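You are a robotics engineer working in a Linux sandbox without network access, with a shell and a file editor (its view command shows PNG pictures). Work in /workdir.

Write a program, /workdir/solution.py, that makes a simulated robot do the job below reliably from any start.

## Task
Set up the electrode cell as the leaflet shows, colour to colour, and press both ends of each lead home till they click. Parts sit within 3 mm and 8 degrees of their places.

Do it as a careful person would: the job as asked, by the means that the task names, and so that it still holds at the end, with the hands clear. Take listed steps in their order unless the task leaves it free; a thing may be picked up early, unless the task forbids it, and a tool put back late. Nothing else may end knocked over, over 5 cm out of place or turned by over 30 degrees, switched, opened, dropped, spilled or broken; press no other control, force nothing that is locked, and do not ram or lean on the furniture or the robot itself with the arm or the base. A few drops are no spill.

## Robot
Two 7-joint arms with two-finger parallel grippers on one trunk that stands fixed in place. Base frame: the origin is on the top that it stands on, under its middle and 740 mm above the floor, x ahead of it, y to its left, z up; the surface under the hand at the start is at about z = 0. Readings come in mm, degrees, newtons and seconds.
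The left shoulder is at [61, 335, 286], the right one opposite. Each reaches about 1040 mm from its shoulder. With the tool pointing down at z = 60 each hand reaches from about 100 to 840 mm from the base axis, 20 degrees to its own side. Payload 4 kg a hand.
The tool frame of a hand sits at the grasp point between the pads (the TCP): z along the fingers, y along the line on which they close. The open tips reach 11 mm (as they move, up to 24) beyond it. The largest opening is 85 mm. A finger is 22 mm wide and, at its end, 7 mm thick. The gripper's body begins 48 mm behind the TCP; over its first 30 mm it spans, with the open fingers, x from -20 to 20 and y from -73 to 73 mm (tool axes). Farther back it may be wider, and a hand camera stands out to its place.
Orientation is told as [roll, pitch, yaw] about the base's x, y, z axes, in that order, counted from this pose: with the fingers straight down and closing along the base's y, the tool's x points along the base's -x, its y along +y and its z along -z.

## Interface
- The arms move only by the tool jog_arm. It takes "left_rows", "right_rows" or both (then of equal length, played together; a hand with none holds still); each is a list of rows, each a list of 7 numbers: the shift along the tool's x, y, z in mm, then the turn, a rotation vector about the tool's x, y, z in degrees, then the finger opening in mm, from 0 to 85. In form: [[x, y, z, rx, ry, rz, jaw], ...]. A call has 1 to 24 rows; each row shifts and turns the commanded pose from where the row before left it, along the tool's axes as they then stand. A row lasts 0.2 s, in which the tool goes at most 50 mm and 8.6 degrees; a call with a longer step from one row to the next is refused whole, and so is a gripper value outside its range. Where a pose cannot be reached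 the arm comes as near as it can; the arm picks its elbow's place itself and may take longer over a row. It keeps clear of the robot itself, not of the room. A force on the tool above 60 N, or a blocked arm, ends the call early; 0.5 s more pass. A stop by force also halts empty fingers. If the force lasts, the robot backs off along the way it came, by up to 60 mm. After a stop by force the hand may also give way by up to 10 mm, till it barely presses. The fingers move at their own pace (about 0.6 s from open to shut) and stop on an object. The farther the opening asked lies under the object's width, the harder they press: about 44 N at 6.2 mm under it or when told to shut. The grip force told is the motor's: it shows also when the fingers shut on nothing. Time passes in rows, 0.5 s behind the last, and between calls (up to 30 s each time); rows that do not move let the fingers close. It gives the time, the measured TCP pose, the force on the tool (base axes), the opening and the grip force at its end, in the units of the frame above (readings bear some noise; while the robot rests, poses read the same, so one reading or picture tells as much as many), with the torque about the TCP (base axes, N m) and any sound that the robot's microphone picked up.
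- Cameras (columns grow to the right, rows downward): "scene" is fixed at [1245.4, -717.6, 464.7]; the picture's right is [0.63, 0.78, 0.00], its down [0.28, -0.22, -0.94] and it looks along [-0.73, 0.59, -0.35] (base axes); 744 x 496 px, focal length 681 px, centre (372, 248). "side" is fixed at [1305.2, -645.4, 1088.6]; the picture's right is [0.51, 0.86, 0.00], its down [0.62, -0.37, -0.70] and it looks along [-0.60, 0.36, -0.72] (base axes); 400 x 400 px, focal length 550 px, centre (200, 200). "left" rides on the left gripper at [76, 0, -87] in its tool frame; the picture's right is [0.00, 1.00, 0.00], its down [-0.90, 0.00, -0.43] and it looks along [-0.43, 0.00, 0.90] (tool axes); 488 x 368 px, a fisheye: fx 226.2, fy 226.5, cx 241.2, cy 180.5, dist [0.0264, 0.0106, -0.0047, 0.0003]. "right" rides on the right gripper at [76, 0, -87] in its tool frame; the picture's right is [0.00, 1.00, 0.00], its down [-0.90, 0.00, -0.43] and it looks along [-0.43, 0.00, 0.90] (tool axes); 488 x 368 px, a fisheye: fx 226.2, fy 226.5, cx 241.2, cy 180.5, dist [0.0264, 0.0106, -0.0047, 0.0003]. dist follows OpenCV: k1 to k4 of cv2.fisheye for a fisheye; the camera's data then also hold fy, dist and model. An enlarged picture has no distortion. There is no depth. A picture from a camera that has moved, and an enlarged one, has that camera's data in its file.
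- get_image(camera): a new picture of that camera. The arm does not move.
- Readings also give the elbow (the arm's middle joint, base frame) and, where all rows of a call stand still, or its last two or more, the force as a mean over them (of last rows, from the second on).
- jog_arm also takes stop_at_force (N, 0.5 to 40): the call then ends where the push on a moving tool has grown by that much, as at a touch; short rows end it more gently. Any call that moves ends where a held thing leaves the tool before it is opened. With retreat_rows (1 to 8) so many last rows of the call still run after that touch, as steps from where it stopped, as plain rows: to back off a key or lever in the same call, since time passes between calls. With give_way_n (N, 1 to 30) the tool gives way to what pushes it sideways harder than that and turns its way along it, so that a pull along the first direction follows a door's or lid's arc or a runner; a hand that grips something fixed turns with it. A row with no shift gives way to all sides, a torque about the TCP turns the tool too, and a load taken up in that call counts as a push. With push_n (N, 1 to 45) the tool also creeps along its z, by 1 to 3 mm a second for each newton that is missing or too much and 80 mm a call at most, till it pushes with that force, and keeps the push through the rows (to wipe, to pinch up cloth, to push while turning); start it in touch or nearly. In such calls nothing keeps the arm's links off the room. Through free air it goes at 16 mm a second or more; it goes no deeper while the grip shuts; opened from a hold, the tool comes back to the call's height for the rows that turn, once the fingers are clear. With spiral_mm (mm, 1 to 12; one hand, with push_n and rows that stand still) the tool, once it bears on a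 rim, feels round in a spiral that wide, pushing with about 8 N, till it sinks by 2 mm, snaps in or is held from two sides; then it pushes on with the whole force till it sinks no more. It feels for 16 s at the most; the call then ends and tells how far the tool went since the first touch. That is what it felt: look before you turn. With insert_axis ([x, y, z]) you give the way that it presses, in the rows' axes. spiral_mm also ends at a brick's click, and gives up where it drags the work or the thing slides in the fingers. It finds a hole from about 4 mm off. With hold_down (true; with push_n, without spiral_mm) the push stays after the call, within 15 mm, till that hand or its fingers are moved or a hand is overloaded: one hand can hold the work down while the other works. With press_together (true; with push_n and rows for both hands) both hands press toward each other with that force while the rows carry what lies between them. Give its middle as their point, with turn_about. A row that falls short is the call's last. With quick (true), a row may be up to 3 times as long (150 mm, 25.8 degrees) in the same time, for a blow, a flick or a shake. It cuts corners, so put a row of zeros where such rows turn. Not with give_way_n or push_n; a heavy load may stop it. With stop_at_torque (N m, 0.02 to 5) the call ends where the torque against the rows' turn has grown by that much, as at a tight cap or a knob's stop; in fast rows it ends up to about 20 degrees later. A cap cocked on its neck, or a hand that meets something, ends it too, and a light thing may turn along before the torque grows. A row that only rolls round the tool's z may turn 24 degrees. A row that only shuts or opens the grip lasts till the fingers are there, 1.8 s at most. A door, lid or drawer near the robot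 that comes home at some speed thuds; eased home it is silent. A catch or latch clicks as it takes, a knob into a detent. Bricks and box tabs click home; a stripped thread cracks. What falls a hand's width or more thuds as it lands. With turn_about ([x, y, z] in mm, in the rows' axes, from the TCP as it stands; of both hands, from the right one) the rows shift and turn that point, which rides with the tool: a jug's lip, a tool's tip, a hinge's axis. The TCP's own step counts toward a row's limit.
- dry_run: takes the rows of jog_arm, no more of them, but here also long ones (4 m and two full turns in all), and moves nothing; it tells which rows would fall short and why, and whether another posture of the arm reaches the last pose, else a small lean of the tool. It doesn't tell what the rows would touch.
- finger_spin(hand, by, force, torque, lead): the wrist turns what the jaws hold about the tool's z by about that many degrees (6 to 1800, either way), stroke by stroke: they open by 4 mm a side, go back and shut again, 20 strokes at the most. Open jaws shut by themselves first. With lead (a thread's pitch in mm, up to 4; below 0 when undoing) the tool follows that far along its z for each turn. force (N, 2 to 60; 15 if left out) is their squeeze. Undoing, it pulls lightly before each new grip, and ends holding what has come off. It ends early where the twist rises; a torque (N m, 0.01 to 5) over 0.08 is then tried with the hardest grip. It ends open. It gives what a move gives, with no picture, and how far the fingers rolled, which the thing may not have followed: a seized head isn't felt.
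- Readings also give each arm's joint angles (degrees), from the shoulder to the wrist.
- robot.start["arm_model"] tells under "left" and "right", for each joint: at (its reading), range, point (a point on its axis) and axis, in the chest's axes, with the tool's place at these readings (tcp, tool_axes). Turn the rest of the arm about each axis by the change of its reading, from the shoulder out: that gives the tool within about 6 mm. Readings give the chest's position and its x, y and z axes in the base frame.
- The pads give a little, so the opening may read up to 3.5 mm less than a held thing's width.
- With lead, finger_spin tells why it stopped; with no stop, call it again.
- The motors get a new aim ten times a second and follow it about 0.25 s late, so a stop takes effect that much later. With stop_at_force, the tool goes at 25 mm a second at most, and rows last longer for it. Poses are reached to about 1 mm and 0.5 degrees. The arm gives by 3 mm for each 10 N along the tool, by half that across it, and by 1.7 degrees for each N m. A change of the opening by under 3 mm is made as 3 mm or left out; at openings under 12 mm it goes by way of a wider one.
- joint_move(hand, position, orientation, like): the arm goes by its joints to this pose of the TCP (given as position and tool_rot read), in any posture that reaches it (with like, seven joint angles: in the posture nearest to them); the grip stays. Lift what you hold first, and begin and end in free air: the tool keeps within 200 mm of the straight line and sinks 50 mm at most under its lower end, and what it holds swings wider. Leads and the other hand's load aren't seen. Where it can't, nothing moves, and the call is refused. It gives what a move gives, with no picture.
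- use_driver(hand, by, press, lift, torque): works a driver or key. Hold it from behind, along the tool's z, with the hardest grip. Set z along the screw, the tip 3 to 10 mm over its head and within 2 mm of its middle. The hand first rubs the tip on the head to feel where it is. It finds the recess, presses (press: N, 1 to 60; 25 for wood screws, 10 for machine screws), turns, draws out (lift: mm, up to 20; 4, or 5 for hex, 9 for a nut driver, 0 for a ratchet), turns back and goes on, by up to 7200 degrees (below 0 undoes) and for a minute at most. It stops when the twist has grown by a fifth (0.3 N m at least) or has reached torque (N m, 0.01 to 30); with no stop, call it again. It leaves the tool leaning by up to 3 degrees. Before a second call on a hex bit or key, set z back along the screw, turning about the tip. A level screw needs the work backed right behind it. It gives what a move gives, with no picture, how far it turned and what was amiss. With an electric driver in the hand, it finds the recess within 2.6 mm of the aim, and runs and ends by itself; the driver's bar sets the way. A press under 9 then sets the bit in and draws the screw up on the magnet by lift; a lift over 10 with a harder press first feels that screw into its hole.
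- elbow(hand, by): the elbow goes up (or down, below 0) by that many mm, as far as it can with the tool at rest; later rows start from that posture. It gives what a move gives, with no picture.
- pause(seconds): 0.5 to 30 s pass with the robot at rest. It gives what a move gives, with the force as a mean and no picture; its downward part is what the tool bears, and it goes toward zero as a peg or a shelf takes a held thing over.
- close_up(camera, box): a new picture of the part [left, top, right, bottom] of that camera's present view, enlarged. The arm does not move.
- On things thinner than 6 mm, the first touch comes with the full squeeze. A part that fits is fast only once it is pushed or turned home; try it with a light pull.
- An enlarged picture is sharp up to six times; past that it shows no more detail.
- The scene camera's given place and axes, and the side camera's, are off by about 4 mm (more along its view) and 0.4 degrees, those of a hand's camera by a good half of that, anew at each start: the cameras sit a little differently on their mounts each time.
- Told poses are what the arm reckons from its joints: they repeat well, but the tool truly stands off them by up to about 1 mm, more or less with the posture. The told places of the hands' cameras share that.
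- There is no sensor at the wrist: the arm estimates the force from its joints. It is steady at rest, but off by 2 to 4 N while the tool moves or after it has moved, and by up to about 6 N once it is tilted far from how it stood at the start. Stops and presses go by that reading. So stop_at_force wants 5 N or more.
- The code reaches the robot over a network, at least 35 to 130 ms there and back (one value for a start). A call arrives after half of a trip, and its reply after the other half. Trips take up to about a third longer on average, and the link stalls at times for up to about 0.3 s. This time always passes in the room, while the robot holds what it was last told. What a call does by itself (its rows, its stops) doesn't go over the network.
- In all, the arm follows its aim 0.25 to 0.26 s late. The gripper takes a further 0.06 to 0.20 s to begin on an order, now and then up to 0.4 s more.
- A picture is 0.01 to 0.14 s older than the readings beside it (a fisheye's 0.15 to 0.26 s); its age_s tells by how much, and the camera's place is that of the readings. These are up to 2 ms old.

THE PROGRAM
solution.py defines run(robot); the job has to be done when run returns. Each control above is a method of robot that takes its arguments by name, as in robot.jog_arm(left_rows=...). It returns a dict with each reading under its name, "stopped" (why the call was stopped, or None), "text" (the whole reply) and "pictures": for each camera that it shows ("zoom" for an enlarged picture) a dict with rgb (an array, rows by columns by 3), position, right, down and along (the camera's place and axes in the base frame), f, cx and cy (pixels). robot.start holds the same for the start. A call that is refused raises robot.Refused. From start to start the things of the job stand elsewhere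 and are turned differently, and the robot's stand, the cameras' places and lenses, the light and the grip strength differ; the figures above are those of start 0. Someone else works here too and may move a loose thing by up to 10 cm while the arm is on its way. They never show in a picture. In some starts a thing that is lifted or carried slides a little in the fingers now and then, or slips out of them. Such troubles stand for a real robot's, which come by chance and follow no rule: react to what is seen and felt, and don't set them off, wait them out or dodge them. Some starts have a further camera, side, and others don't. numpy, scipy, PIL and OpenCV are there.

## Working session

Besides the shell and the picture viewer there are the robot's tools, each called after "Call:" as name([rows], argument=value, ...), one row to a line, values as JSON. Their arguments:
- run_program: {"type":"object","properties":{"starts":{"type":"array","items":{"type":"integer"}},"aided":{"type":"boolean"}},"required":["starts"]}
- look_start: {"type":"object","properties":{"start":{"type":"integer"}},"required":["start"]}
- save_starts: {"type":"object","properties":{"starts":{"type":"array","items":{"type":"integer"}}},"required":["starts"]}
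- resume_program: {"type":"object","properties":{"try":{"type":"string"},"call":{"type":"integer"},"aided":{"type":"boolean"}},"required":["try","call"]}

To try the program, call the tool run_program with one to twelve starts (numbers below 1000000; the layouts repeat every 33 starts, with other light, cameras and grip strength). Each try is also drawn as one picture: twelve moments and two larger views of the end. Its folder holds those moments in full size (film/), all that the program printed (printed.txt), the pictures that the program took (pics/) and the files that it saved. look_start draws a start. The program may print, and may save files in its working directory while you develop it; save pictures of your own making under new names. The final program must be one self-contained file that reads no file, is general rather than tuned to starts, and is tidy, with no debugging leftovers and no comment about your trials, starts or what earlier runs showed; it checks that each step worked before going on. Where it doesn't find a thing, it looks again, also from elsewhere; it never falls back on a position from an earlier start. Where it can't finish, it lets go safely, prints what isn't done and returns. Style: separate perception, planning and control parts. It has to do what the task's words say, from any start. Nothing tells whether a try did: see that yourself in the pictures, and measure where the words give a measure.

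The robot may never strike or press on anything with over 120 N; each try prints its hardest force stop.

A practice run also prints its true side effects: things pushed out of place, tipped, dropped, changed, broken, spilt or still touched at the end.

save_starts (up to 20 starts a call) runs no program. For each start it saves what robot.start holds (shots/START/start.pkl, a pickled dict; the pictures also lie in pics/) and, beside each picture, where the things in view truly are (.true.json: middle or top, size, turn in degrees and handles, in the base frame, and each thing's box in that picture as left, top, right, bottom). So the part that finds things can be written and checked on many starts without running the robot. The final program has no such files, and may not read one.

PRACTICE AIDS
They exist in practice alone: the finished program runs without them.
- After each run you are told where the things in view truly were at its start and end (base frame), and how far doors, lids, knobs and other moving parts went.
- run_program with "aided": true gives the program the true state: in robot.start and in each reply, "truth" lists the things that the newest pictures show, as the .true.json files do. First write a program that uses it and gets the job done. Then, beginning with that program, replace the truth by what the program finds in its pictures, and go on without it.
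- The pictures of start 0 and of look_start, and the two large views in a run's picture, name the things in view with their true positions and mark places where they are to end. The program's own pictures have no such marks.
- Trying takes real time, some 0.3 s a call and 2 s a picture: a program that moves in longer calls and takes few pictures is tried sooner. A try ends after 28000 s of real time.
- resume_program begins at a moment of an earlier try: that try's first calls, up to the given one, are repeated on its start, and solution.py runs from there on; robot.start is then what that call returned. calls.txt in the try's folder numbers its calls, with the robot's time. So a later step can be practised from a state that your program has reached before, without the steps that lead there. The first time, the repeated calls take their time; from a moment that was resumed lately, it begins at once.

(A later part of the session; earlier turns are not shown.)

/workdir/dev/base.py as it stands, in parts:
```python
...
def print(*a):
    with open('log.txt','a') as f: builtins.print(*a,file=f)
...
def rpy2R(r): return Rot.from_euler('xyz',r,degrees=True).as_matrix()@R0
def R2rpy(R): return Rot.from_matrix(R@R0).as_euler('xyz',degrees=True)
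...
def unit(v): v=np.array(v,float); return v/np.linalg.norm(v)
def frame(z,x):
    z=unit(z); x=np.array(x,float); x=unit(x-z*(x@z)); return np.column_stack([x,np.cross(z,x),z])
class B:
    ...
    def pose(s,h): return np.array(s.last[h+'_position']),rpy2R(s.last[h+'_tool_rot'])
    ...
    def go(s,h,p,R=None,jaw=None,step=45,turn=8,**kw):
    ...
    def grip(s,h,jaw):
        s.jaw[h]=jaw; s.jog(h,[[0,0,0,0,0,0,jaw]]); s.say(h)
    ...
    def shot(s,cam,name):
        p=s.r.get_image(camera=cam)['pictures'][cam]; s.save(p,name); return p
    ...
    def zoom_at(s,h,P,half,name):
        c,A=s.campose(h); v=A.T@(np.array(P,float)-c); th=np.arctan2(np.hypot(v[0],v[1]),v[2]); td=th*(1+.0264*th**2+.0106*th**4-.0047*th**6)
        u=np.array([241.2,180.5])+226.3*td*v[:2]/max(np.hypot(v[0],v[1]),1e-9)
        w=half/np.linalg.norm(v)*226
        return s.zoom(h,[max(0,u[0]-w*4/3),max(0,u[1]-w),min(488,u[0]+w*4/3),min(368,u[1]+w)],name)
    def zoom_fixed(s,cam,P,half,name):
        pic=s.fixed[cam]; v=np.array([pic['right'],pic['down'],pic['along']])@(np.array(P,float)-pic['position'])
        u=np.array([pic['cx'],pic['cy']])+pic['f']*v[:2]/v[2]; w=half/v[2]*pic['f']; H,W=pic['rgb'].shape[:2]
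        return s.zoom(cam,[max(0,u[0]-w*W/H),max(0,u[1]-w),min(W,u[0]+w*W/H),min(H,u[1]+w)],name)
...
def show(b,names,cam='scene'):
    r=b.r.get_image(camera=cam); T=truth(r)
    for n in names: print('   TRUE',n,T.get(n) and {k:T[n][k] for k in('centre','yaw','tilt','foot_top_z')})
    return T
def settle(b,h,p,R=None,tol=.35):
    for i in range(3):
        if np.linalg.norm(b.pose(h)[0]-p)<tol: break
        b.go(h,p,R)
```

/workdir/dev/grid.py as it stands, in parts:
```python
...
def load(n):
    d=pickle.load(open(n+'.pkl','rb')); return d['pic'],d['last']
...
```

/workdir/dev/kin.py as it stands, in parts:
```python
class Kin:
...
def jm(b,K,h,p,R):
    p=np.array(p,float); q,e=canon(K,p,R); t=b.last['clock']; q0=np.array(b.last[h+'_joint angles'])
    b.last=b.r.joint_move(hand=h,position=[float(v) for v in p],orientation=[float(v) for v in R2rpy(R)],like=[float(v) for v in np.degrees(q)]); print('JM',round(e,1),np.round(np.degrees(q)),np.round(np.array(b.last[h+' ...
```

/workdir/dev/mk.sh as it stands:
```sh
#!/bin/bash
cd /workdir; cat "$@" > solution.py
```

```bash
cd /workdir; cat dev/e6.py; cat dev/e7.py; cat dev/grid.py; cat dev/tab.py; cat dev/sheet.py
```

```text
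def run(robot):
    b=B(robot); h='right'; b.fixed=robot.start['pictures']
    K=Kin(robot.start['arm_model'][h],np.array(robot.start['chest position']))
    R=rpy2R([0,0,-90]); C=np.array([455,-118,0.])
    jm(b,K,h,[430,-300,330],R)
    b.go('left',[400,330,380])
    b.go(h,[675,-281,150],R,jaw=72); b.go(h,[675,-281,60]); b.grip(h,52); b.go(h,[675,-281,170])
    b.go(h,C+[0,0,170],R); b.go(h,C+[0,0,110],R)
    b.go(h,C+[0,0,85],R,stop_at_force=6); b.grip(h,66); b.go(h,C+[0,0,170],R); show(b,['glass cell'])
    b.go(h,[312,-171,170],R,jaw=32); b.go(h,[312,-171,24.4+6],R); b.grip(h,16); b.go(h,[312,-171,170],R)
    b.go(h,C+[0,0,170],R); b.go(h,C+[0,0,125],R); settle(b,h,C+[0,0,125],R)
    b.go(h,C+[0,0,83],R,stop_at_force=5); show(b,['glass cell','stirring magnet'])
    b.grip(h,20); b.grip(h,12); b.go(h,C+[0,0,170],R); T=show(b,['glass cell','stirring magnet'])
    b.go(h,C+[0,-76,130],R); b.zoom_at(h,C+[0,0,60],45,'mag_in')
    # straddle drag
    for sgn,dist in [(-1,-6),(-1,6)]:
        G=np.array(T['glass cell']['centre'])*[1,1,0]; M=np.array(T['stirring magnet']['centre'])*[1,1,0]
        u=np.array([sgn,0,0.])   # towards near wall
        tip=M+u*6; w=24
        p=tip+u*(3.5+w/2)
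        b.go(h,p+[0,0,135],R,jaw=w); b.go(h,p+[0,0,85],R,stop_at_force=6); b.go(h,p+[0,0,68],R,stop_at_force=5); b.zoom_fixed('scene',C+[0,0,70],60,f'drag{dist}')
        z=b.pose(h)[0][2]; b.go(h,p-u*dist+[0,0,z],R,step=3); b.go(h,p-u*dist+[0,0,135],R); T=show(b,['glass cell','stirring magnet'])
    f=np.array([np.cos(np.radians(224)),np.sin(np.radians(224)),0]); L=np.array([380,-289,0])-12*f
    Rg=rpy2R([0,0,44-180+0]); Rp=rpy2R([0,0,44-180-134])
    b.go(h,L+[0,0,170],Rg,jaw=76); b.go(h,L+[0,0,19+8],Rg); b.grip(h,55); b.go(h,L+[0,0,170],Rg); b.zoom_at(h,L+[0,0,165],45,'lid_held')
    b.go(h,C+[0,0,170],Rp); b.go(h,C+[0,0,140],Rp); b.shot(h,'lid2')
    b.go(h,C+[0,0,100],Rp,stop_at_force=6); b.zoom_fixed('scene',C+[0,0,90],60,'lid1'); b.grip(h,72); b.go(h,C+[0,0,220],Rp); show(b,['glass cell','cell lid'])
    b.go(h,C+[0,0,220],rpy2R([0,0,180]));b.go(h,C+[0,0,220],R)
    for n,E,H in [('yellow gas tube',[236,-55,0],[-13.4,13.4,0]),('blue electrode',[304,-97,0],[13.4,13.4,0]),('red electrode',[202,-34,0],[13.4,-13.4,0]),('green electrode',[270,-76,0],[-13.4,-13.4,0])]:
        E=np.array(E,float); H=C+H
        Rg=rpy2R([0,0,-32]); Rp=rpy2R([0,0,-45 if (H-C)[0]*(H-C)[1]<0 else -135])
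        b.go(h,E+[0,0,220],Rg,jaw=26); b.go(h,E+[0,0,24.4+66],Rg); b.grip(h,6); b.go(h,E+[0,0,220],Rg); b.zoom_at(h,E+[0,0,180],30,n[:3]+'_held')
        b.go(h,H+[0,0,220],Rp); b.go(h,H+[0,0,197],Rp); settle(b,h,H+[0,0,197],Rp); b.zoom_at(h,H+[0,0,120],30,n[:3]+'_over');b.zoom_fixed('scene',C+[0,0,140],60,n[:3]+'_side')
        b.go(h,H+[0,0,135],Rp,stop_at_force=6);  b.zoom_fixed('scene',C+[0,0,110],60,n[:3]+'_in'); b.grip(h,18); b.go(h,H+[0,0,220],Rp); show(b,[n])
    b.zoom_fixed('scene',C+[0,0,90],70,'end')
def run(robot):
    b=B(robot); h='right'; 
    b.last=robot.pause(seconds=.5)
    b.fixed={'scene':robot.get_image(camera='scene')['pictures']['scene']}
    m=pickle.load(open('/workdir/shots/0/start.pkl','rb'))
    K=Kin(m['arm_model'][h],np.array(m['chest position']))
    C=np.array([455,-118,0.])
    a=unit([.276,.961,0]); up=np.array([0,0,1.]); c=np.array([511.6,-264.8,7.5])
    tau=np.radians(25)
    z=-a*np.sin(tau)-up*np.cos(tau); Rg=frame(z,a)
    tipc=c-a*7+up*(-7.5+1+9*np.sin(tau)); pg=tipc-z*24.4
    b.go(h,[500,-260,220],rpy2R([0,0,-90]),jaw=26)
    b.go(h,pg+[0,0,100],Rg); b.go(h,pg+[0,0,40],Rg); b.zoom_at(h,c,25,'pre'); b.go(h,pg,Rg,stop_at_force=6); b.zoom_at(h,c,25,'at'); b.grip(h,5); b.zoom_at(h,c,25,'grip')
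    b.go(h,pg+[0,0,200],Rg); b.zoom_at(h,c+[0,0,200],25,'held'); b.shot('scene','s1')
    # connector frame in tool
    Rc=frame(a,up); Rct=Rg.T@Rc; pct=Rg.T@(c-a*10.5-pg)
    pin=C+[13.4,-13.4,147]
    Rc2=frame(up,[0.3,-1,0]); Rp=Rc2@Rct.T; pp=pin-Rp@pct
    print(R2rpy(Rg),R2rpy(Rp))
    jm(b,K,h,pp+[0,-60,60],Rp); b.shot('scene','s2')
    b.go(h,pp+[0,0,30],Rp);b.go(h,pp+[0,0,4],Rp); settle(b,h,pp+[0,0,4],Rp); b.zoom_at(h,pin,30,'over'); b.zoom_fixed('scene',pin,40,'over2')
    show(b,['red connector','red electrode'])
    b.go(h,pp+[0,0,-16],Rp,stop_at_force=6); show(b,['red connector','red electrode']); b.zoom_fixed('scene',pin,40,'in1')
    b.go(h,pp+[0,0,-22],Rp,stop_at_force=25); show(b,['red connector','red electrode']); b.zoom_fixed('scene',pin,40,'in2')
    b.go(h,b.pose(h)[0]+[0,0,1],Rp)
    b.grip(h,21); b.go(h,b.pose(h)[0]-Rp[:,2]*50,Rp); show(b,['red connector','red electrode','red plug','glass cell','cell lid']);b.zoom_fixed('scene',pin,60,'in3'); b.shot('scene','s3')
import pickle, numpy as np, cv2, sys
sys.path.insert(0,'/workdir/dev')
from base import *
def load(n):
    d=pickle.load(open(n+'.pkl','rb')); return d['pic'],d['last']
def proj(pic,P):
    v=(np.asarray(P,float)-pic['position'])@np.array([pic['right'],pic['down'],pic['along']]).T
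    if 'dist' in pic:
        r=np.hypot(v[...,0],v[...,1]); th=np.arctan2(r,v[...,2]); k=pic['dist']
        td=th*(1+k[0]*th**2+k[1]*th**4+k[2]*th**6+k[3]*th**8)/np.maximum(r,1e-9)
        return np.stack([pic['cx']+pic['f']*td*v[...,0],pic['cy']+pic['fy']*td*v[...,1]],-1)
    return np.stack([pic['cx']+pic['f']*v[...,0]/v[...,2],pic['cy']+pic['f']*v[...,1]/v[...,2]],-1)
def rect(pic,o,ex,ey,xr,yr,s,step=10,gain=1):
    xs=np.arange(xr[0],xr[1],1/s); ys=np.arange(yr[0],yr[1],1/s)
    P=np.array(o,float)+xs[None,:,None]*np.array(ex,float)+ys[:,None,None]*np.array(ey,float)
    u=proj(pic,P).astype(np.float32)-.5
    im=cv2.remap(pic['rgb'],u[...,0],u[...,1],cv2.INTER_CUBIC)
    im=(255*(im/255.)**(1/gain)).astype(np.uint8)
    ov=im.copy()
    for x in range(int(np.ceil(xr[0]/step))*step,int(xr[1]),step):
        c=int((x-xr[0])*s); cv2.line(ov,(c,0),(c,im.shape[0]),(0,255,255),1); cv2.putText(im,str(x),(c+1,10),0,.35,(255,255,0)); cv2.putText(ov,str(x),(c+1,10),0,.35,(255,255,0))
    for y in range(int(np.ceil(yr[0]/step))*step,int(yr[1]),step):
        c=int((y-yr[0])*s); cv2.line(ov,(0,c),(im.shape[1],c),(0,255,255),1); cv2.putText(im,str(y),(0,c-1),0,.35,(255,255,0)); cv2.putText(ov,str(y),(0,c-1),0,.35,(255,255,0))
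    return cv2.addWeighted(im,.65,ov,.35,0)
def tile(ims,cols,out='/tmp/v.png'):
    H=max(i.shape[0] for i in ims);W=max(i.shape[1] for i in ims); rows=(len(ims)+cols-1)//cols
    s=np.zeros((H*rows,W*cols,3),np.uint8)
    for k,i in enumerate(ims): s[k//cols*H:k//cols*H+i.shape[0],k%cols*W:k%cols*W+i.shape[1]]=i
    Image.fromarray(s).save(out)
import json,glob,numpy as np
def things(i):
    T={}
    for f in glob.glob(f'/workdir/shots/{i}/pics/*.true.json'):
        for t in json.load(open(f))['things']: T[t['name']]=t
    return T
if __name__=='__main__':
  for n in ['potentiostat','leaflet','electrode holder','glass cell','stirring magnet','cell lid','green connector','red connector','blue connector','green plug','red plug','blue plug','red electrode','yellow gas tube']:
    print(n)
    for i in range(20):
        t=things(i).get(n)
        print('  ',i,t and (t['centre'],t['size'],t['yaw'],t['tilt'],t['foot_top_z']))
#!/usr/bin/env python3
import sys
from PIL import Image, ImageDraw
import os
def sheet(names,out,cols=2,scale=1.0):
    ims=[Image.open(n).convert('RGB') for n in names]
    W=max(i.width for i in ims);H=max(i.height for i in ims)
    s=Image.new('RGB',(cols*W,H*((len(ims)+cols-1)//cols)))
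    for k,i in enumerate(ims):
        ImageDraw.Draw(i).text((2,2),os.path.basename(names[k]),fill=(255,255,0)); s.paste(i,((k%cols)*W,(k//cols)*H))
    if scale!=1: s=s.resize((int(s.width*scale),int(s.height*scale)),Image.LANCZOS)
    s.save(out)
if __name__=='__main__':
    sheet(sys.argv[3:],'/tmp/v.png',int(sys.argv[1]),float(sys.argv[2]))
```

View /workdir/start0/pics/000_scene.png

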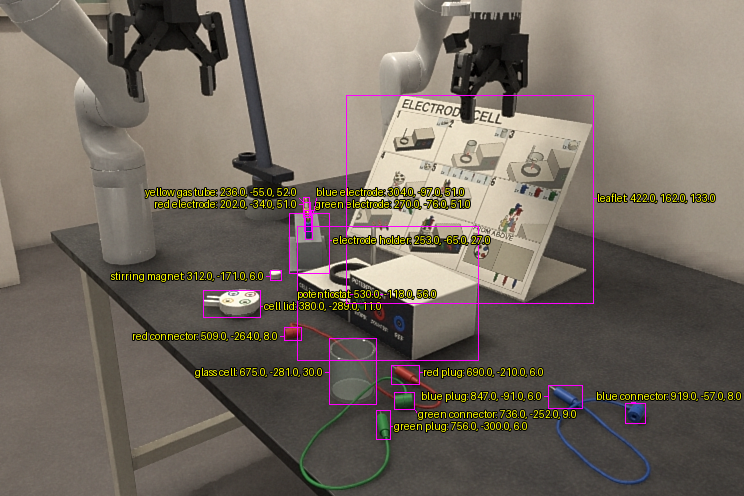

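```bash
cd /workdir; ls runs/002_start0 runs/003_start0 runs/010_start0 pics; cat runs/010_start0/log.txt | cut -c1-260; cat runs/009_start0/calls.txt | tail -8; cat shots/0/pics/*scene*.true.json | head -c 3000
```

```text
pics:

runs/002_start0:
calls.txt
film
film.png
pics
printed.txt
solution.py
z0.png
z1.png
z10.png
z2.png
z3.png
z4.png
z5.png
z6.png
z7.png
z8.png
z9.png

runs/003_start0:
a0.pkl
a0.png
a1.pkl
a1.png
a2.pkl
a2.png
a3.pkl
a3.png
a4.pkl
a4.png
b0.pkl
b0.png
b1.pkl
b1.png
c0.pkl
c0.png
c1.pkl
c1.png
c2.pkl
c2.png
c3.pkl
c3.png
c4.pkl
c4.png
calls.txt
film
film.png
pics
printed.txt
solution.py

runs/010_start0:
at.pkl
at.png
calls.txt
film
film.png
grip.pkl
grip.png
held.pkl
held.png
in1.pkl
in1.png
in2.pkl
in2.png
in3.pkl
in3.png
log.txt
over.pkl
over.png
over2.pkl
over2.png
pics
pre.pkl
pre.png
printed.txt
s1.pkl
s1.png
s2.pkl
s2.png
s3.pkl
s3.png
solution.py
159.0 right [499.9, -261.2, 220.7] [0.0, -0.2, -89.9] F [2.6, -2.6, -0.9] T [0.16, 0.45, -0.18] o 25.7 0.0 None []
160.5 right [512.1, -261.0, 127.4] [0.2, -25.1, -106.1] F [0.4, -1.8, -2.0] T [0.17, 0.17, -0.01] o 25.7 0.1 None []
161.7 right [512.3, -261.0, 66.7] [-0.2, -25.1, -106.0] F [1.2, 0.1, -3.9] T [-0.32, 0.26, -0.1] o 25.7 0.1 None []
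163.9 right [513.0, -262.4, 45.8] [-0.2, -25.0, -106.0] F [2.7, -2.2, -1.4] T [0.14, 0.5, -0.15] o 25.7 0.1 stopped in row 1 (right hand): the force on the tool changed by as much as was asked; the commanded pose now lies on the row's line, as far along as the
165.3 right [513.1, -262.3, 45.9] [-0.2, -25.0, -106.0] F [2.6, -2.2, -1.4] T [0.14, 0.48, -0.14] o 5.3 0.1 None []
167.4 right [511.8, -261.0, 227.3] [-0.2, -24.9, -106.0] F [-1.0, 0.6, -2.5] T [-0.14, 0.12, 0.08] o 5.3 0.0 None []
[   0.          -25.         -106.02410966] [ 1.27222187e-14  6.50000000e+01 -7.33007558e+01]
JM 0.0 [-17.  46.  -0.  91. -49.  92. 145.] [-43.  11.  -7.  12. -65.   8.  95.] 6.3
173.7 right [474.0, -210.1, 220.8] [0.0, 64.8, -73.4] F [-1.3, -0.5, -0.2] T [-0.02, -0.11, -0.44] o 5.3 0.1 None []
175.1 right [473.7, -149.6, 190.4] [-0.7, 65.2, -73.6] F [0.0, -2.3, 1.7] T [-0.34, -0.15, -0.16] o 5.3 0.0 None []
175.9 right [474.1, -150.2, 165.0] [0.9, 65.1, -72.7] F [1.6, 1.6, -0.5] T [-0.02, 0.16, 0.12] o 5.3 0.0 None []
   TRUE red connector {'centre': [509.0, -264.0, 8.0], 'yaw': 164.0, 'tilt': 90, 'foot_top_z': [0.0, 16.0]}
   TRUE red electrode {'centre': [468.0, -132.0, 106.0], 'yaw': -45.0, 'tilt': 0, 'foot_top_z': [65.0, 147.0]}
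178.2 right [474.1, -150.5, 157.0] [0.7, 65.2, -72.9] F [-1.6, -1.8, 2.1] T [0.13, 0.03, -0.3] o 5.3 0.4 stopped in row 1 (right hand): the force on the tool changed by as much as was asked; the commanded pose now lies on the row's line, as far along as the to
   TRUE red connector {'centre': [509.0, -264.0, 8.0], 'yaw': 164.0, 'tilt': 90, 'foot_top_z': [0.0, 16.0]}
   TRUE red electrode {'centre': [468.0, -132.0, 106.0], 'yaw': -44.0, 'tilt': 0, 'foot_top_z': [65.0, 147.0]}
180.2 right [475.0, -150.1, 156.7] [0.6, 65.4, -72.8] F [0.5, 1.8, 3.9] T [-0.39, 0.03, -0.03] o 5.3 0.3 stopped in row 1 (right hand): the force on the tool changed by as much as was asked; the commanded pose now lies on the row's line, as far along as the to
   TRUE red connector {'centre': [509.0, -264.0, 8.0], 'yaw': 164.0, 'tilt': 90, 'foot_top_z': [0.0, 16.0]}
   TRUE red electrode {'centre': [468.0, -131.0, 106.0], 'yaw': -44.0, 'tilt': 1, 'foot_top_z': [65.0, 147.0]}
181.6 right [474.6, -150.0, 157.1] [-0.5, 64.6, -73.9] F [1.5, 1.5, 1.3] T [-0.11, 0.01, -0.06] o 5.3 1.4 None []
182.7 right [474.5, -149.9, 157.0] [-0.5, 64.6, -73.9] F [0.8, 1.4, -0.5] T [-0.09, 0.04, -0.09] o 20.8 0.1 None []
183.7 right [487.4, -194.4, 178.0] [0.5, 64.8, -73.0] F [1.8, 1.8, -0.6] T [-0.01, 0.08, 0.21] o 20.8 0.0 None []
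   TRUE red connector {'centre': [509.0, -264.0, 8.0], 'yaw': 164.0, 'tilt': 90, 'foot_top_z': [0.0, 16.0]}
   TRUE red electrode {'centre': [468.0, -131.0, 106.0], 'yaw': -45.0, 'tilt': 0, 'foot_top_z': [65.0, 147.0]}
   TRUE red plug {'centre': [690.0, -210.0, 6.0], 'yaw': -94.0, 'tilt': 90, 'foot_top_z': [0.0, 12.0]}
   TRUE glass cell {'centre': [455.0, -117.0, 65.0], 'yaw': 178.0, 'tilt': 0, 'foot_top_z': [35.0, 95.0]}
   TRUE cell lid {'centre': [455.0, -105.0, 98.0], 'yaw': -1.0, 'tilt': 0, 'foot_top_z': [87.0, 109.0]}
116 149.6 s close_up
117 149.9 s close_up
118 153.3 s jog_arm
119 153.5 s close_up
120 154.8 s jog_arm
121 155.8 s jog_arm
122 156.0 s get_image
123 156.1 s close_up
{"time_s": 0.0, "things": [{"name": "glass cell", "centre": [675.0, -281.0, 30.0], "size": [56.0, 56.0, 60.0], "yaw": 177.0, "tilt": 0, "foot_top_z": [0.0, 60.0], "box": [329, 338, 376, 404]}, {"name": "stirring magnet", "centre": [312.0, -171.0, 6.0], "size": [19.0, 19.0, 11.0], "yaw": -155.0, "tilt": 0, "foot_top_z": [0.0, 11.0], "box": [270, 270, 281, 280]}, {"name": "cell lid", "centre": [380.0, -289.0, 11.0], "size": [60.0, 84.0, 22.0], "yaw": 134.0, "tilt": 0, "foot_top_z": [0.0, 22.0], "box": [203, 290, 260, 317]}, {"name": "green electrode", "centre": [270.0, -76.0, 51.0], "size": [12.0, 12.0, 82.0], "yaw": -32.0, "tilt": 0, "foot_top_z": [10.0, 92.0], "box": [304, 210, 311, 231]}, {"name": "red electrode", "centre": [202.0, -34.0, 51.0], "size": [12.0, 12.0, 82.0], "yaw": -32.0, "tilt": 0, "foot_top_z": [10.0, 92.0], "box": [303, 197, 309, 217]}, {"name": "blue electrode", "centre": [304.0, -97.0, 51.0], "size": [12.0, 12.0, 82.0], "yaw": -32.0, "tilt": 0, "foot_top_z": [10.0, 92.0], "box": [305, 217, 312, 239]}, {"name": "yellow gas tube", "centre": [236.0, -55.0, 52.0], "size":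 [12.0, 12.0, 84.0], "yaw": -32.0, "tilt": 0, "foot_top_z": [10.0, 94.0], "box": [303, 202, 310, 215]}, {"name": "green connector", "centre": [736.0, -252.0, 9.0], "size": [22.0, 15.0, 21.0], "yaw": 146.0, "tilt": 84, "foot_top_z": [0.0, 17.0], "box": [394, 392, 414, 409]}, {"name": "green plug", "centre": [756.0, -300.0, 6.0], "size": [12.0, 12.0, 51.0], "yaw": -123.0, "tilt": 90, "foot_top_z": [0.0, 12.0], "box": [376, 410, 390, 439]}, {"name": "red connector", "centre": [509.0, -264.0, 8.0], "size": [22.0, 15.0, 21.0], "yaw": 164.0, "tilt": 90, "foot_top_z": [0.0, 16.0], "box": [284, 327, 301, 340]}, {"name": "red plug", "centre": [690.0, -210.0, 6.0], "size": [12.0, 12.0, 51.0], "yaw": -94.0, "tilt": 90, "foot_top_z": [0.0, 12.0], "box": [391, 365, 419, 384]}, {"name": "blue connector", "centre": [919.0, -57.0, 8.0], "size": [22.0, 15.0, 21.0], "yaw": -164.0, "tilt": 90, "foot_top_z": [0.0, 16.0], "box": [625, 403, 645, 423]}, {"name": "blue plug", "centre": [847.0, -91.0, 6.0], "size": [12.0, 12.0, 51.0], "yaw": 88.0, "tilt": 90, "foot_top_z": [0.0, 12.0], "box": [548, 385, 582, 408]}, {"name": "leaflet", "centre": [422.0, 162.0, 133.0], "size": [420.0, 193.0, 265.0], "yaw": 5.0, "tilt": 0, "foot_top_z": [0.0, 265.0], "box": [346, 95, 593, 303]}, {"name": "potentiostat", "centre": [530.0, -118.0, 56.0], "size": [280.0, 120.0, 111.0], "yaw": 0.0, "tilt": 0, "foot_top_z": [0.0, 111.0], "box": [297, 226, 478, 360]}, {"name": "electrode holder", "centre": [253.0, -65.0, 27.0], "size": [176.0, 70.0, 54.0], "yaw": -32.0, "tilt": 0, "foot_top_z": [0.0, 54.0], "box": [289, 213, 329, 273]}]}
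```

```bash
cd /workdir; python3 dev/sheet.py 3 0.9 runs/002_start0/z{0,1,2,3,4,5}.png; cp /tmp/v.png /tmp/v1.png;  python3 dev/sheet.py 3 1 runs/010_start0/{pre,at,grip,held,over,over2}.png; cp /tmp/v.png /tmp/v2.png
```

```text
(no output)
```

View /tmp/v1.png

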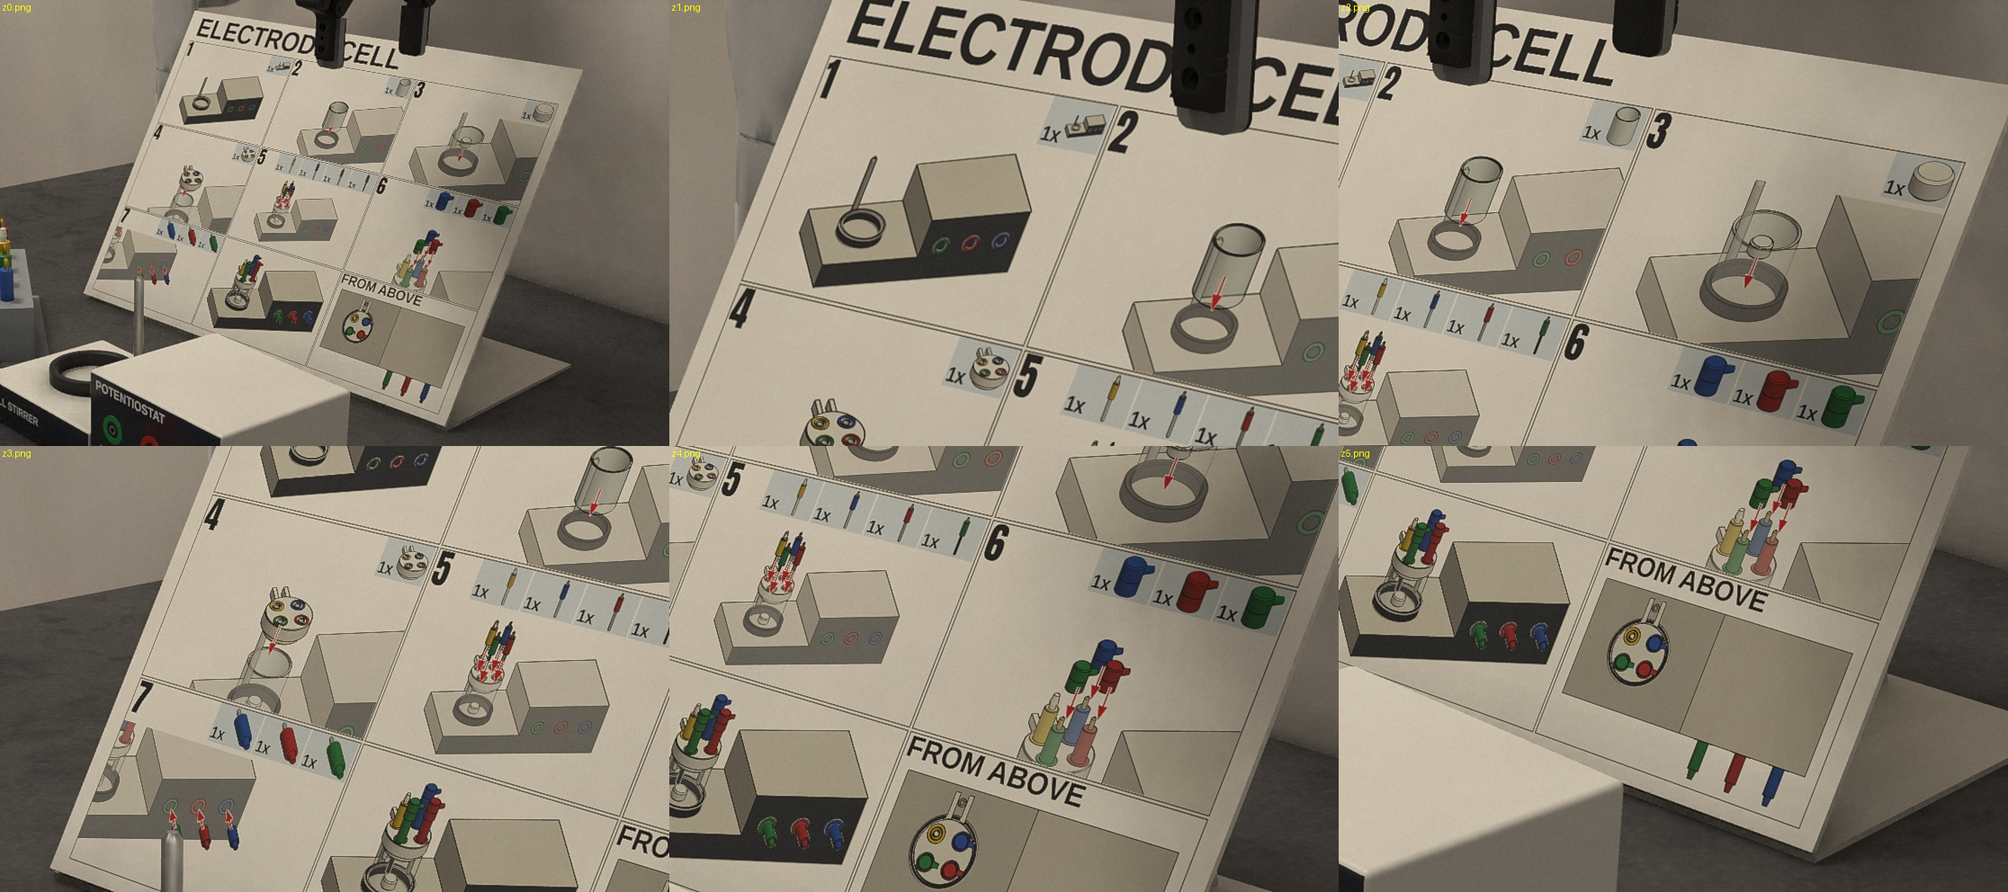

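View /tmp/v2.png

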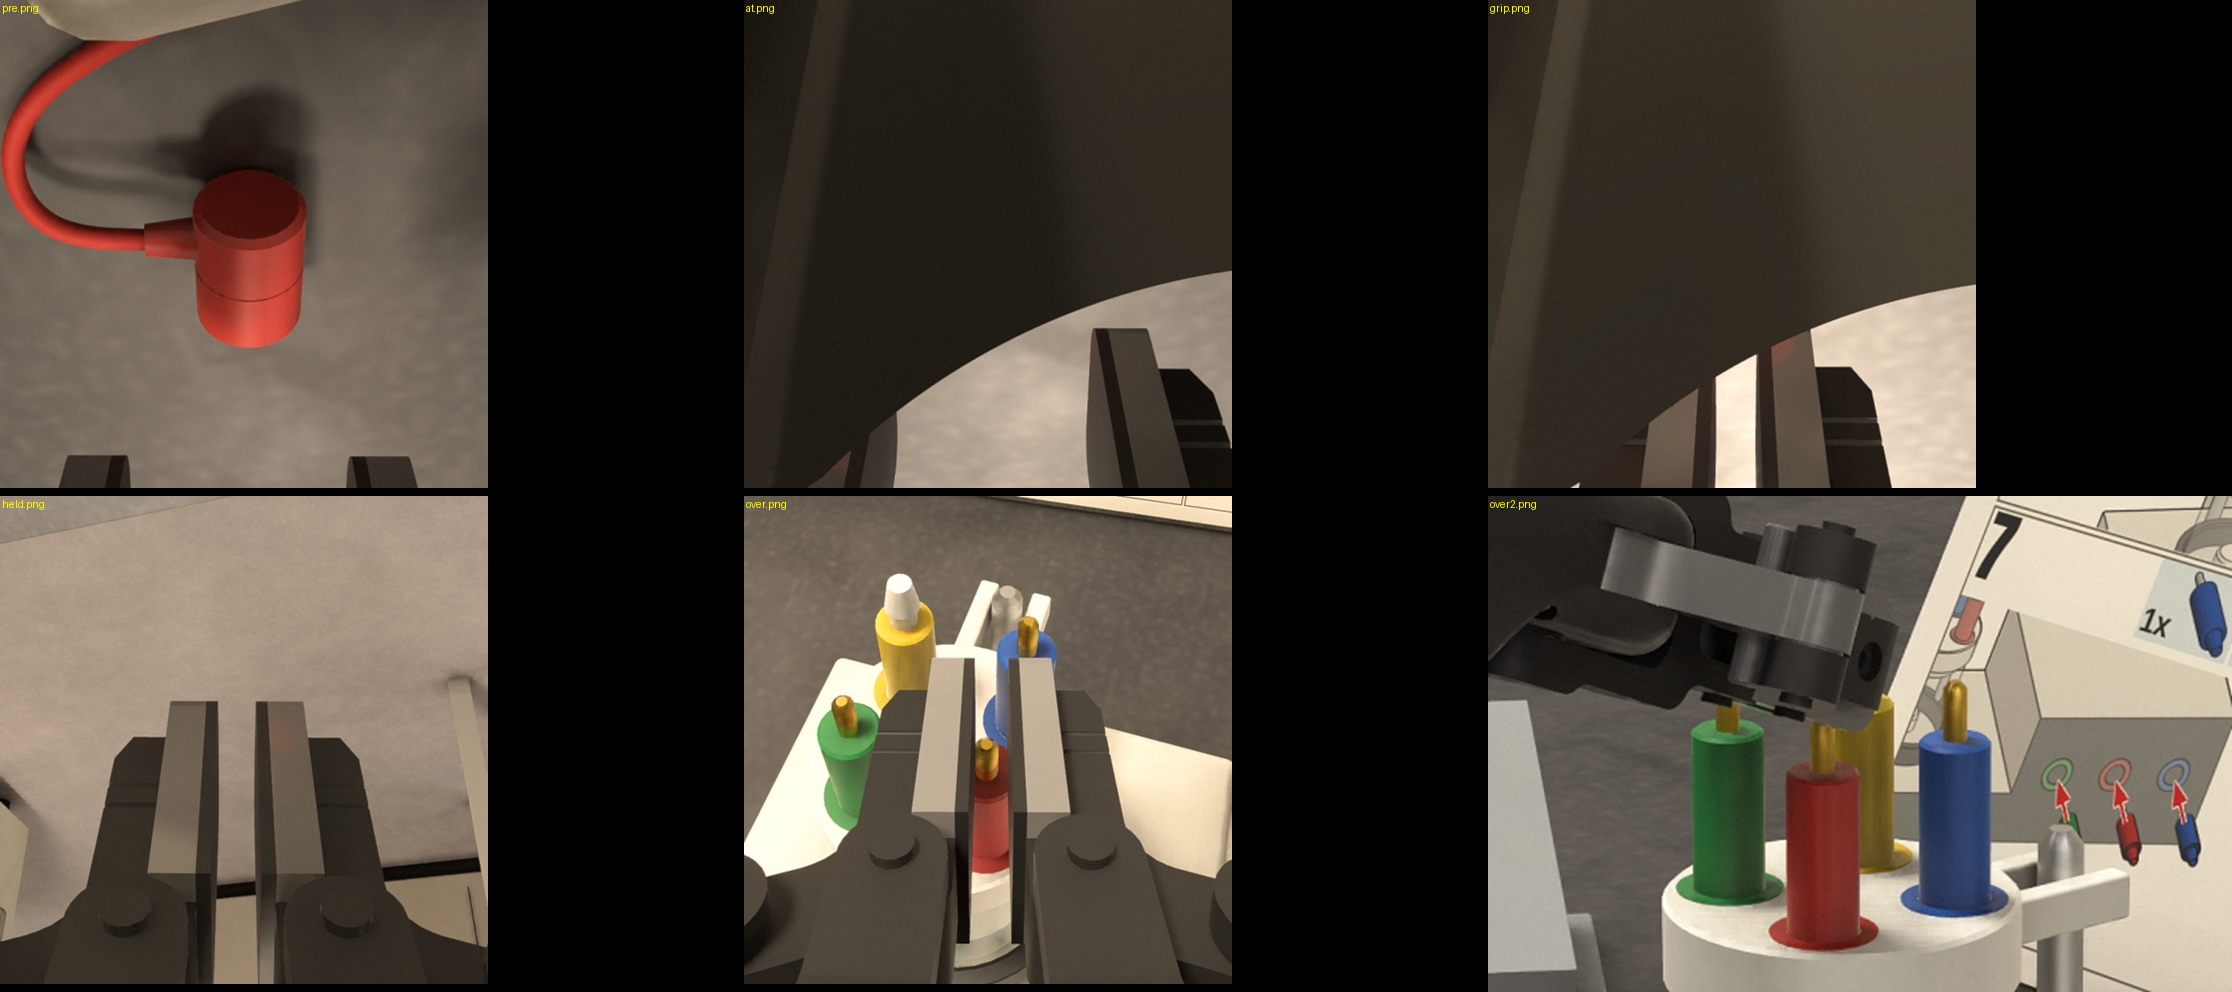

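```bash
cd /workdir; cat > dev/e8.py <<'EOF'
def run(robot):
    b=B(robot); h='right'; 
    b.last=robot.pause(seconds=.5)
    b.fixed={'scene':robot.get_image(camera='scene')['pictures']['scene']}
    m=pickle.load(open('/workdir/shots/0/start.pkl','rb'))
    K=Kin(m['arm_model'][h],np.array(m['chest position']))
    C=np.array([455,-118,0.])
    a=unit([.276,.961,0]); up=np.array([0,0,1.]); c=np.array([511.6,-264.8,7.5])
    tau=np.radians(10)
    z=-a*np.sin(tau)-up*np.cos(tau); Rg=frame(z,-a)
    o=c-a*10.5
    tipc=o+a*0+up*(-7.5+1.5+9*np.sin(tau)); pg=tipc-z*24.4
    b.go(h,[500,-260,220],rpy2R([0,0,0]),jaw=26)
    b.go(h,pg+[0,0,100],Rg); b.go(h,pg+[0,0,40],Rg); b.zoom_at(h,c,25,'pre'); b.go(h,pg,Rg,stop_at_force=6); b.zoom_at(h,c,25,'at'); b.grip(h,5); b.zoom_at(h,c,25,'grip')
    b.go(h,pg+[0,0,200],Rg); b.zoom_at(h,c+[0,0,200],25,'held'); b.shot('scene','s1'); show(b,['red connector'])
    Rc=frame(a,up); Rct=Rg.T@Rc; pct=Rg.T@(o-pg)
    pin=C+[13.4,-13.4,147]
    Rc2=frame(up,[0.6,-1,0]); Rp=Rc2@Rct.T; pp=pin-Rp@pct
    print(R2rpy(Rg),R2rpy(Rp))
    jm(b,K,h,pp+[20,-40,80],Rp); b.shot('scene','s2')
    b.go(h,pp+[0,0,30],Rp);b.go(h,pp+[0,0,4],Rp); settle(b,h,pp+[0,0,4],Rp); b.zoom_at(h,pin,30,'over'); b.zoom_fixed('scene',pin,40,'over2')
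    show(b,['red connector','red electrode'])
    b.go(h,pp+[0,0,-16],Rp,stop_at_force=6); show(b,['red connector','red electrode']); b.zoom_fixed('scene',pin,40,'in1');b.zoom_at(h,pin,30,'in1h')
    b.go(h,pp+[0,0,-22],Rp,stop_at_force=25); show(b,['red connector','red electrode']); b.zoom_fixed('scene',pin,40,'in2');b.zoom_at(h,pin,30,'in2h')
    b.go(h,b.pose(h)[0]+[0,0,1],Rp)
    b.grip(h,21); b.go(h,b.pose(h)[0]-Rp[:,2]*50,Rp); show(b,['red connector','red electrode','red plug','glass cell','cell lid']);b.zoom_fixed('scene',pin,60,'in3'); b.shot('scene','s3')
EOF
dev/mk.sh dev/base.py dev/kin.py dev/e8.py
```

```text
(no output)
```

Call:
resume_program(try="009_start0", call=121, aided=true)

```text
start 0: the program crashed; ended at 170 s after 12 calls; force stops 0; side effects: none; picture: runs/011_start0/film.png
truly, at the start (base frame, mm): glass cell middle [675.0, -281.0, 30.0], turned 177.0 degrees; stirring magnet middle [312.0, -171.0, 6.0], turned -155.0 degrees; cell lid middle [380.0, -289.0, 11.0], turned 134.0 degrees; green electrode middle [270.0, -76.0, 51.0], turned -32.0 degrees; red electrode middle [202.0, -34.0, 51.0], turned -32.0 degrees; blue electrode middle [304.0, -97.0, 51.0], turned -32.0 degrees; yellow gas tube middle [236.0, -55.0, 52.0], turned -32.0 degrees; green connector middle [736.0, -252.0, 9.0], turned 146.0 degrees; green plug middle [756.0, -300.0, 6.0], turned -123.0 degrees; red connector middle [509.0, -264.0, 8.0], turned 164.0 degrees; red plug middle [690.0, -210.0, 6.0], turned -94.0 degrees; blue connector middle [919.0, -57.0, 8.0], turned -164.0 degrees; blue plug middle [847.0, -91.0, 6.0], turned 88.0 degrees; leaflet middle [422.0, 162.0, 133.0], turned 5.0 degrees; potentiostat middle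 [530.0, -118.0, 56.0], turned 0.0 degrees; electrode holder middle [253.0, -65.0, 27.0], turned -32.0 degrees
truly, at the end (base frame, mm): glass cell middle [455.0, -118.0, 65.0], turned 178.0 degrees; stirring magnet middle [455.0, -118.0, 45.0], turned -153.0 degrees; cell lid middle [455.0, -106.0, 98.0], turned -1.0 degrees; green electrode middle [441.0, -132.0, 106.0], turned -110.0 degrees; red electrode middle [468.0, -132.0, 106.0], turned -45.0 degrees; blue electrode middle [468.0, -105.0, 106.0], turned -136.0 degrees; yellow gas tube middle [442.0, -105.0, 107.0], turned -46.0 degrees; green connector middle [733.0, -251.0, 8.0], turned 145.0 degrees; green plug middle [756.0, -300.0, 6.0], turned -123.0 degrees; red connector middle [509.0, -264.0, 8.0], turned 164.0 degrees; red plug middle [690.0, -210.0, 6.0], turned -94.0 degrees; blue connector middle [919.0, -57.0, 8.0], turned -164.0 degrees; blue plug middle [847.0, -91.0, 6.0], turned 88.0 degrees; red lead middle [636.0, -234.0, 2.0]; potentiostat middle [530.0, -118.0, 56.0], turned 0.0 degrees; green lead middle [750.0, -338.0, 4.0]
Traceback (most recent call last):
  File "solution.py", line 116, in run
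    b.go(h,pg+[0,0,200],Rg); b.zoom_at(h,c+[0,0,200],25,'held'); b.shot('scene','s1'); show(b,['red connector'])
                             ~~~~~~~~~^^^^^^^^^^^^^^^^^^^^^^^^^
  File "solution.py", line 54, in zoom_at
    return s.zoom(h,[max(0,u[0]-w*4/3),max(0,u[1]-w),min(488,u[0]+w*4/3),min(368,u[1]+w)],name)
           ~~~~~~^^^^^^^^^^^^^^^^^^^^^^^^^^^^^^^^^^^^^^^^^^^^^^^^^^^^^^^^^^^^^^^^^^^^^^^^^^^^^^
  File "solution.py", line 47, in zoom
    p=s.r.close_up(camera=cam,box=[int(round(b)) for b in box])['pictures']['zoom']; s.save(p,name); return p
      ~~~~~~~~~~~~^^^^^^^^^^^^^^^^^^^^^^^^^^^^^^^^^^^^^^^^^^^^^
Refused: 389 is not a number from 0 to 368
```

```bash
cd /workdir; cut -c1-330 runs/011_start0/log.txt; python3 dev/sheet.py 3 1 runs/011_start0/{pre,at,grip}.png
```

```text
161.2 right [499.8, -260.7, 220.7] [0.0, 0.0, -0.3] F [0.1, -0.1, -2.1] T [-0.03, 0.0, 0.0] o 25.7 0.0 None []
164.1 right [507.8, -270.4, 133.6] [-0.6, 9.6, 68.7] F [1.1, -0.2, -0.7] T [0.13, 0.26, -0.07] o 25.7 0.1 None ['right hand out of reach, approached as far as the arm can: row 10 (row 10: joint 6, 7 at its end (1 is at the shoulder); short by 7.0 mm and 5.0 degrees)']
164.9 right [507.0, -269.1, 122.5] [-0.6, 9.7, 69.3] F [0.6, -1.8, -3.4] T [0.14, 0.19, 0.08] o 25.7 0.1 None ['right hand out of reach, approached as far as the arm can: row 1 (row 1: joint 6, 7 at its end (1 is at the shoulder); short by 22.0 mm and 2.0 degrees)']
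166.7 right [505.6, -271.0, 101.3] [-0.6, 9.7, 69.8] F [0.9, -1.6, -4.2] T [0.22, 0.17, 0.03] o 25.7 0.1 None ['right hand out of reach, approached as far as the arm can: row 1 (row 1: joint 6, 7 at its end (1 is at the shoulder); short by 11.0 mm and 1.0 degrees)']
168.2 right [505.7, -271.0, 101.5] [-0.7, 9.7, 69.8] F [1.0, -1.6, -4.3] T [0.2, 0.18, 0.03] o 5.3 0.1 None []
169.4 right [504.3, -270.0, 113.1] [-0.6, 9.7, 69.8] F [1.8, -1.3, -0.3] T [0.29, 0.27, -0.07] o 5.3 0.2 None ['right hand out of reach, approached as far as the arm can: row 1 (row 1: joint 6, 7 at its end (1 is at the shoulder); short by 30.0 mm and 1.0 degrees)']
```

View /tmp/v.png

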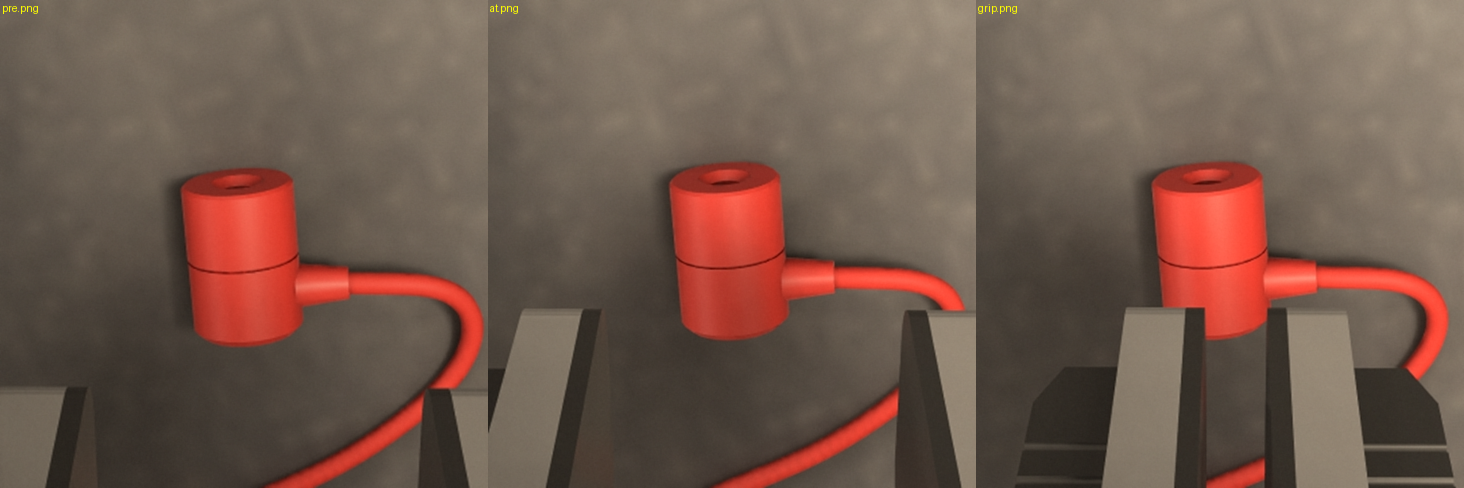

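```bash
cd /workdir; sed -i "s/    b.go(h,\[500,-260,220\],rpy2R(\[0,0,0\]),jaw=26)/    b.grip(h,26); jm(b,K,h,pg+[0,0,190],Rg)/" dev/e8.py; dev/mk.sh dev/base.py dev/kin.py dev/e8.py
```

```text
(no output)
```

Call:
resume_program(try="009_start0", call=121, aided=true)

```text
start 0: the program ran to its end; ended at 197 s after 39 calls; force stops 0; side effects: none; picture: runs/012_start0/film.png
truly, at the start (base frame, mm): glass cell middle [675.0, -281.0, 30.0], turned 177.0 degrees; stirring magnet middle [312.0, -171.0, 6.0], turned -155.0 degrees; cell lid middle [380.0, -289.0, 11.0], turned 134.0 degrees; green electrode middle [270.0, -76.0, 51.0], turned -32.0 degrees; red electrode middle [202.0, -34.0, 51.0], turned -32.0 degrees; blue electrode middle [304.0, -97.0, 51.0], turned -32.0 degrees; yellow gas tube middle [236.0, -55.0, 52.0], turned -32.0 degrees; green connector middle [736.0, -252.0, 9.0], turned 146.0 degrees; green plug middle [756.0, -300.0, 6.0], turned -123.0 degrees; red connector middle [509.0, -264.0, 8.0], turned 164.0 degrees; red plug middle [690.0, -210.0, 6.0], turned -94.0 degrees; blue connector middle [919.0, -57.0, 8.0], turned -164.0 degrees; blue plug middle [847.0, -91.0, 6.0], turned 88.0 degrees; leaflet middle [422.0, 162.0, 133.0], turned 5.0 degrees; potentiostat middle [530.0, -118.0, 56.0], turned 0.0 degrees; electrode holder middle [253.0, -65.0, 27.0], turned -32.0 degrees
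truly, at the end (base frame, mm): glass cell middle [455.0, -118.0, 65.0], turned 178.0 degrees; stirring magnet middle [455.0, -118.0, 45.0], turned -153.0 degrees; cell lid middle [455.0, -106.0, 98.0], turned -1.0 degrees; green electrode middle [441.0, -131.0, 106.0], turned -110.0 degrees; red electrode middle [468.0, -131.0, 106.0], turned -45.0 degrees; blue electrode middle [469.0, -105.0, 106.0], turned -136.0 degrees; yellow gas tube middle [442.0, -105.0, 107.0], turned -46.0 degrees; green connector middle [694.0, -265.0, 6.0], turned 169.0 degrees; green plug middle [756.0, -300.0, 6.0], turned -124.0 degrees; red connector middle [465.0, -133.0, 147.0], turned -150.0 degrees; red plug middle [612.0, -197.0, 6.0], turned 125.0 degrees; blue connector middle [919.0, -57.0, 8.0], turned -164.0 degrees; blue plug middle [847.0, -91.0, 6.0], turned 88.0 degrees; red lead middle [515.0, -160.0, 78.0]; potentiostat middle [530.0, -118.0, 56.0], turned 0.0 degrees; electrode holder middle [253.0, -66.0, 27.0], turned -31.0 degrees
```

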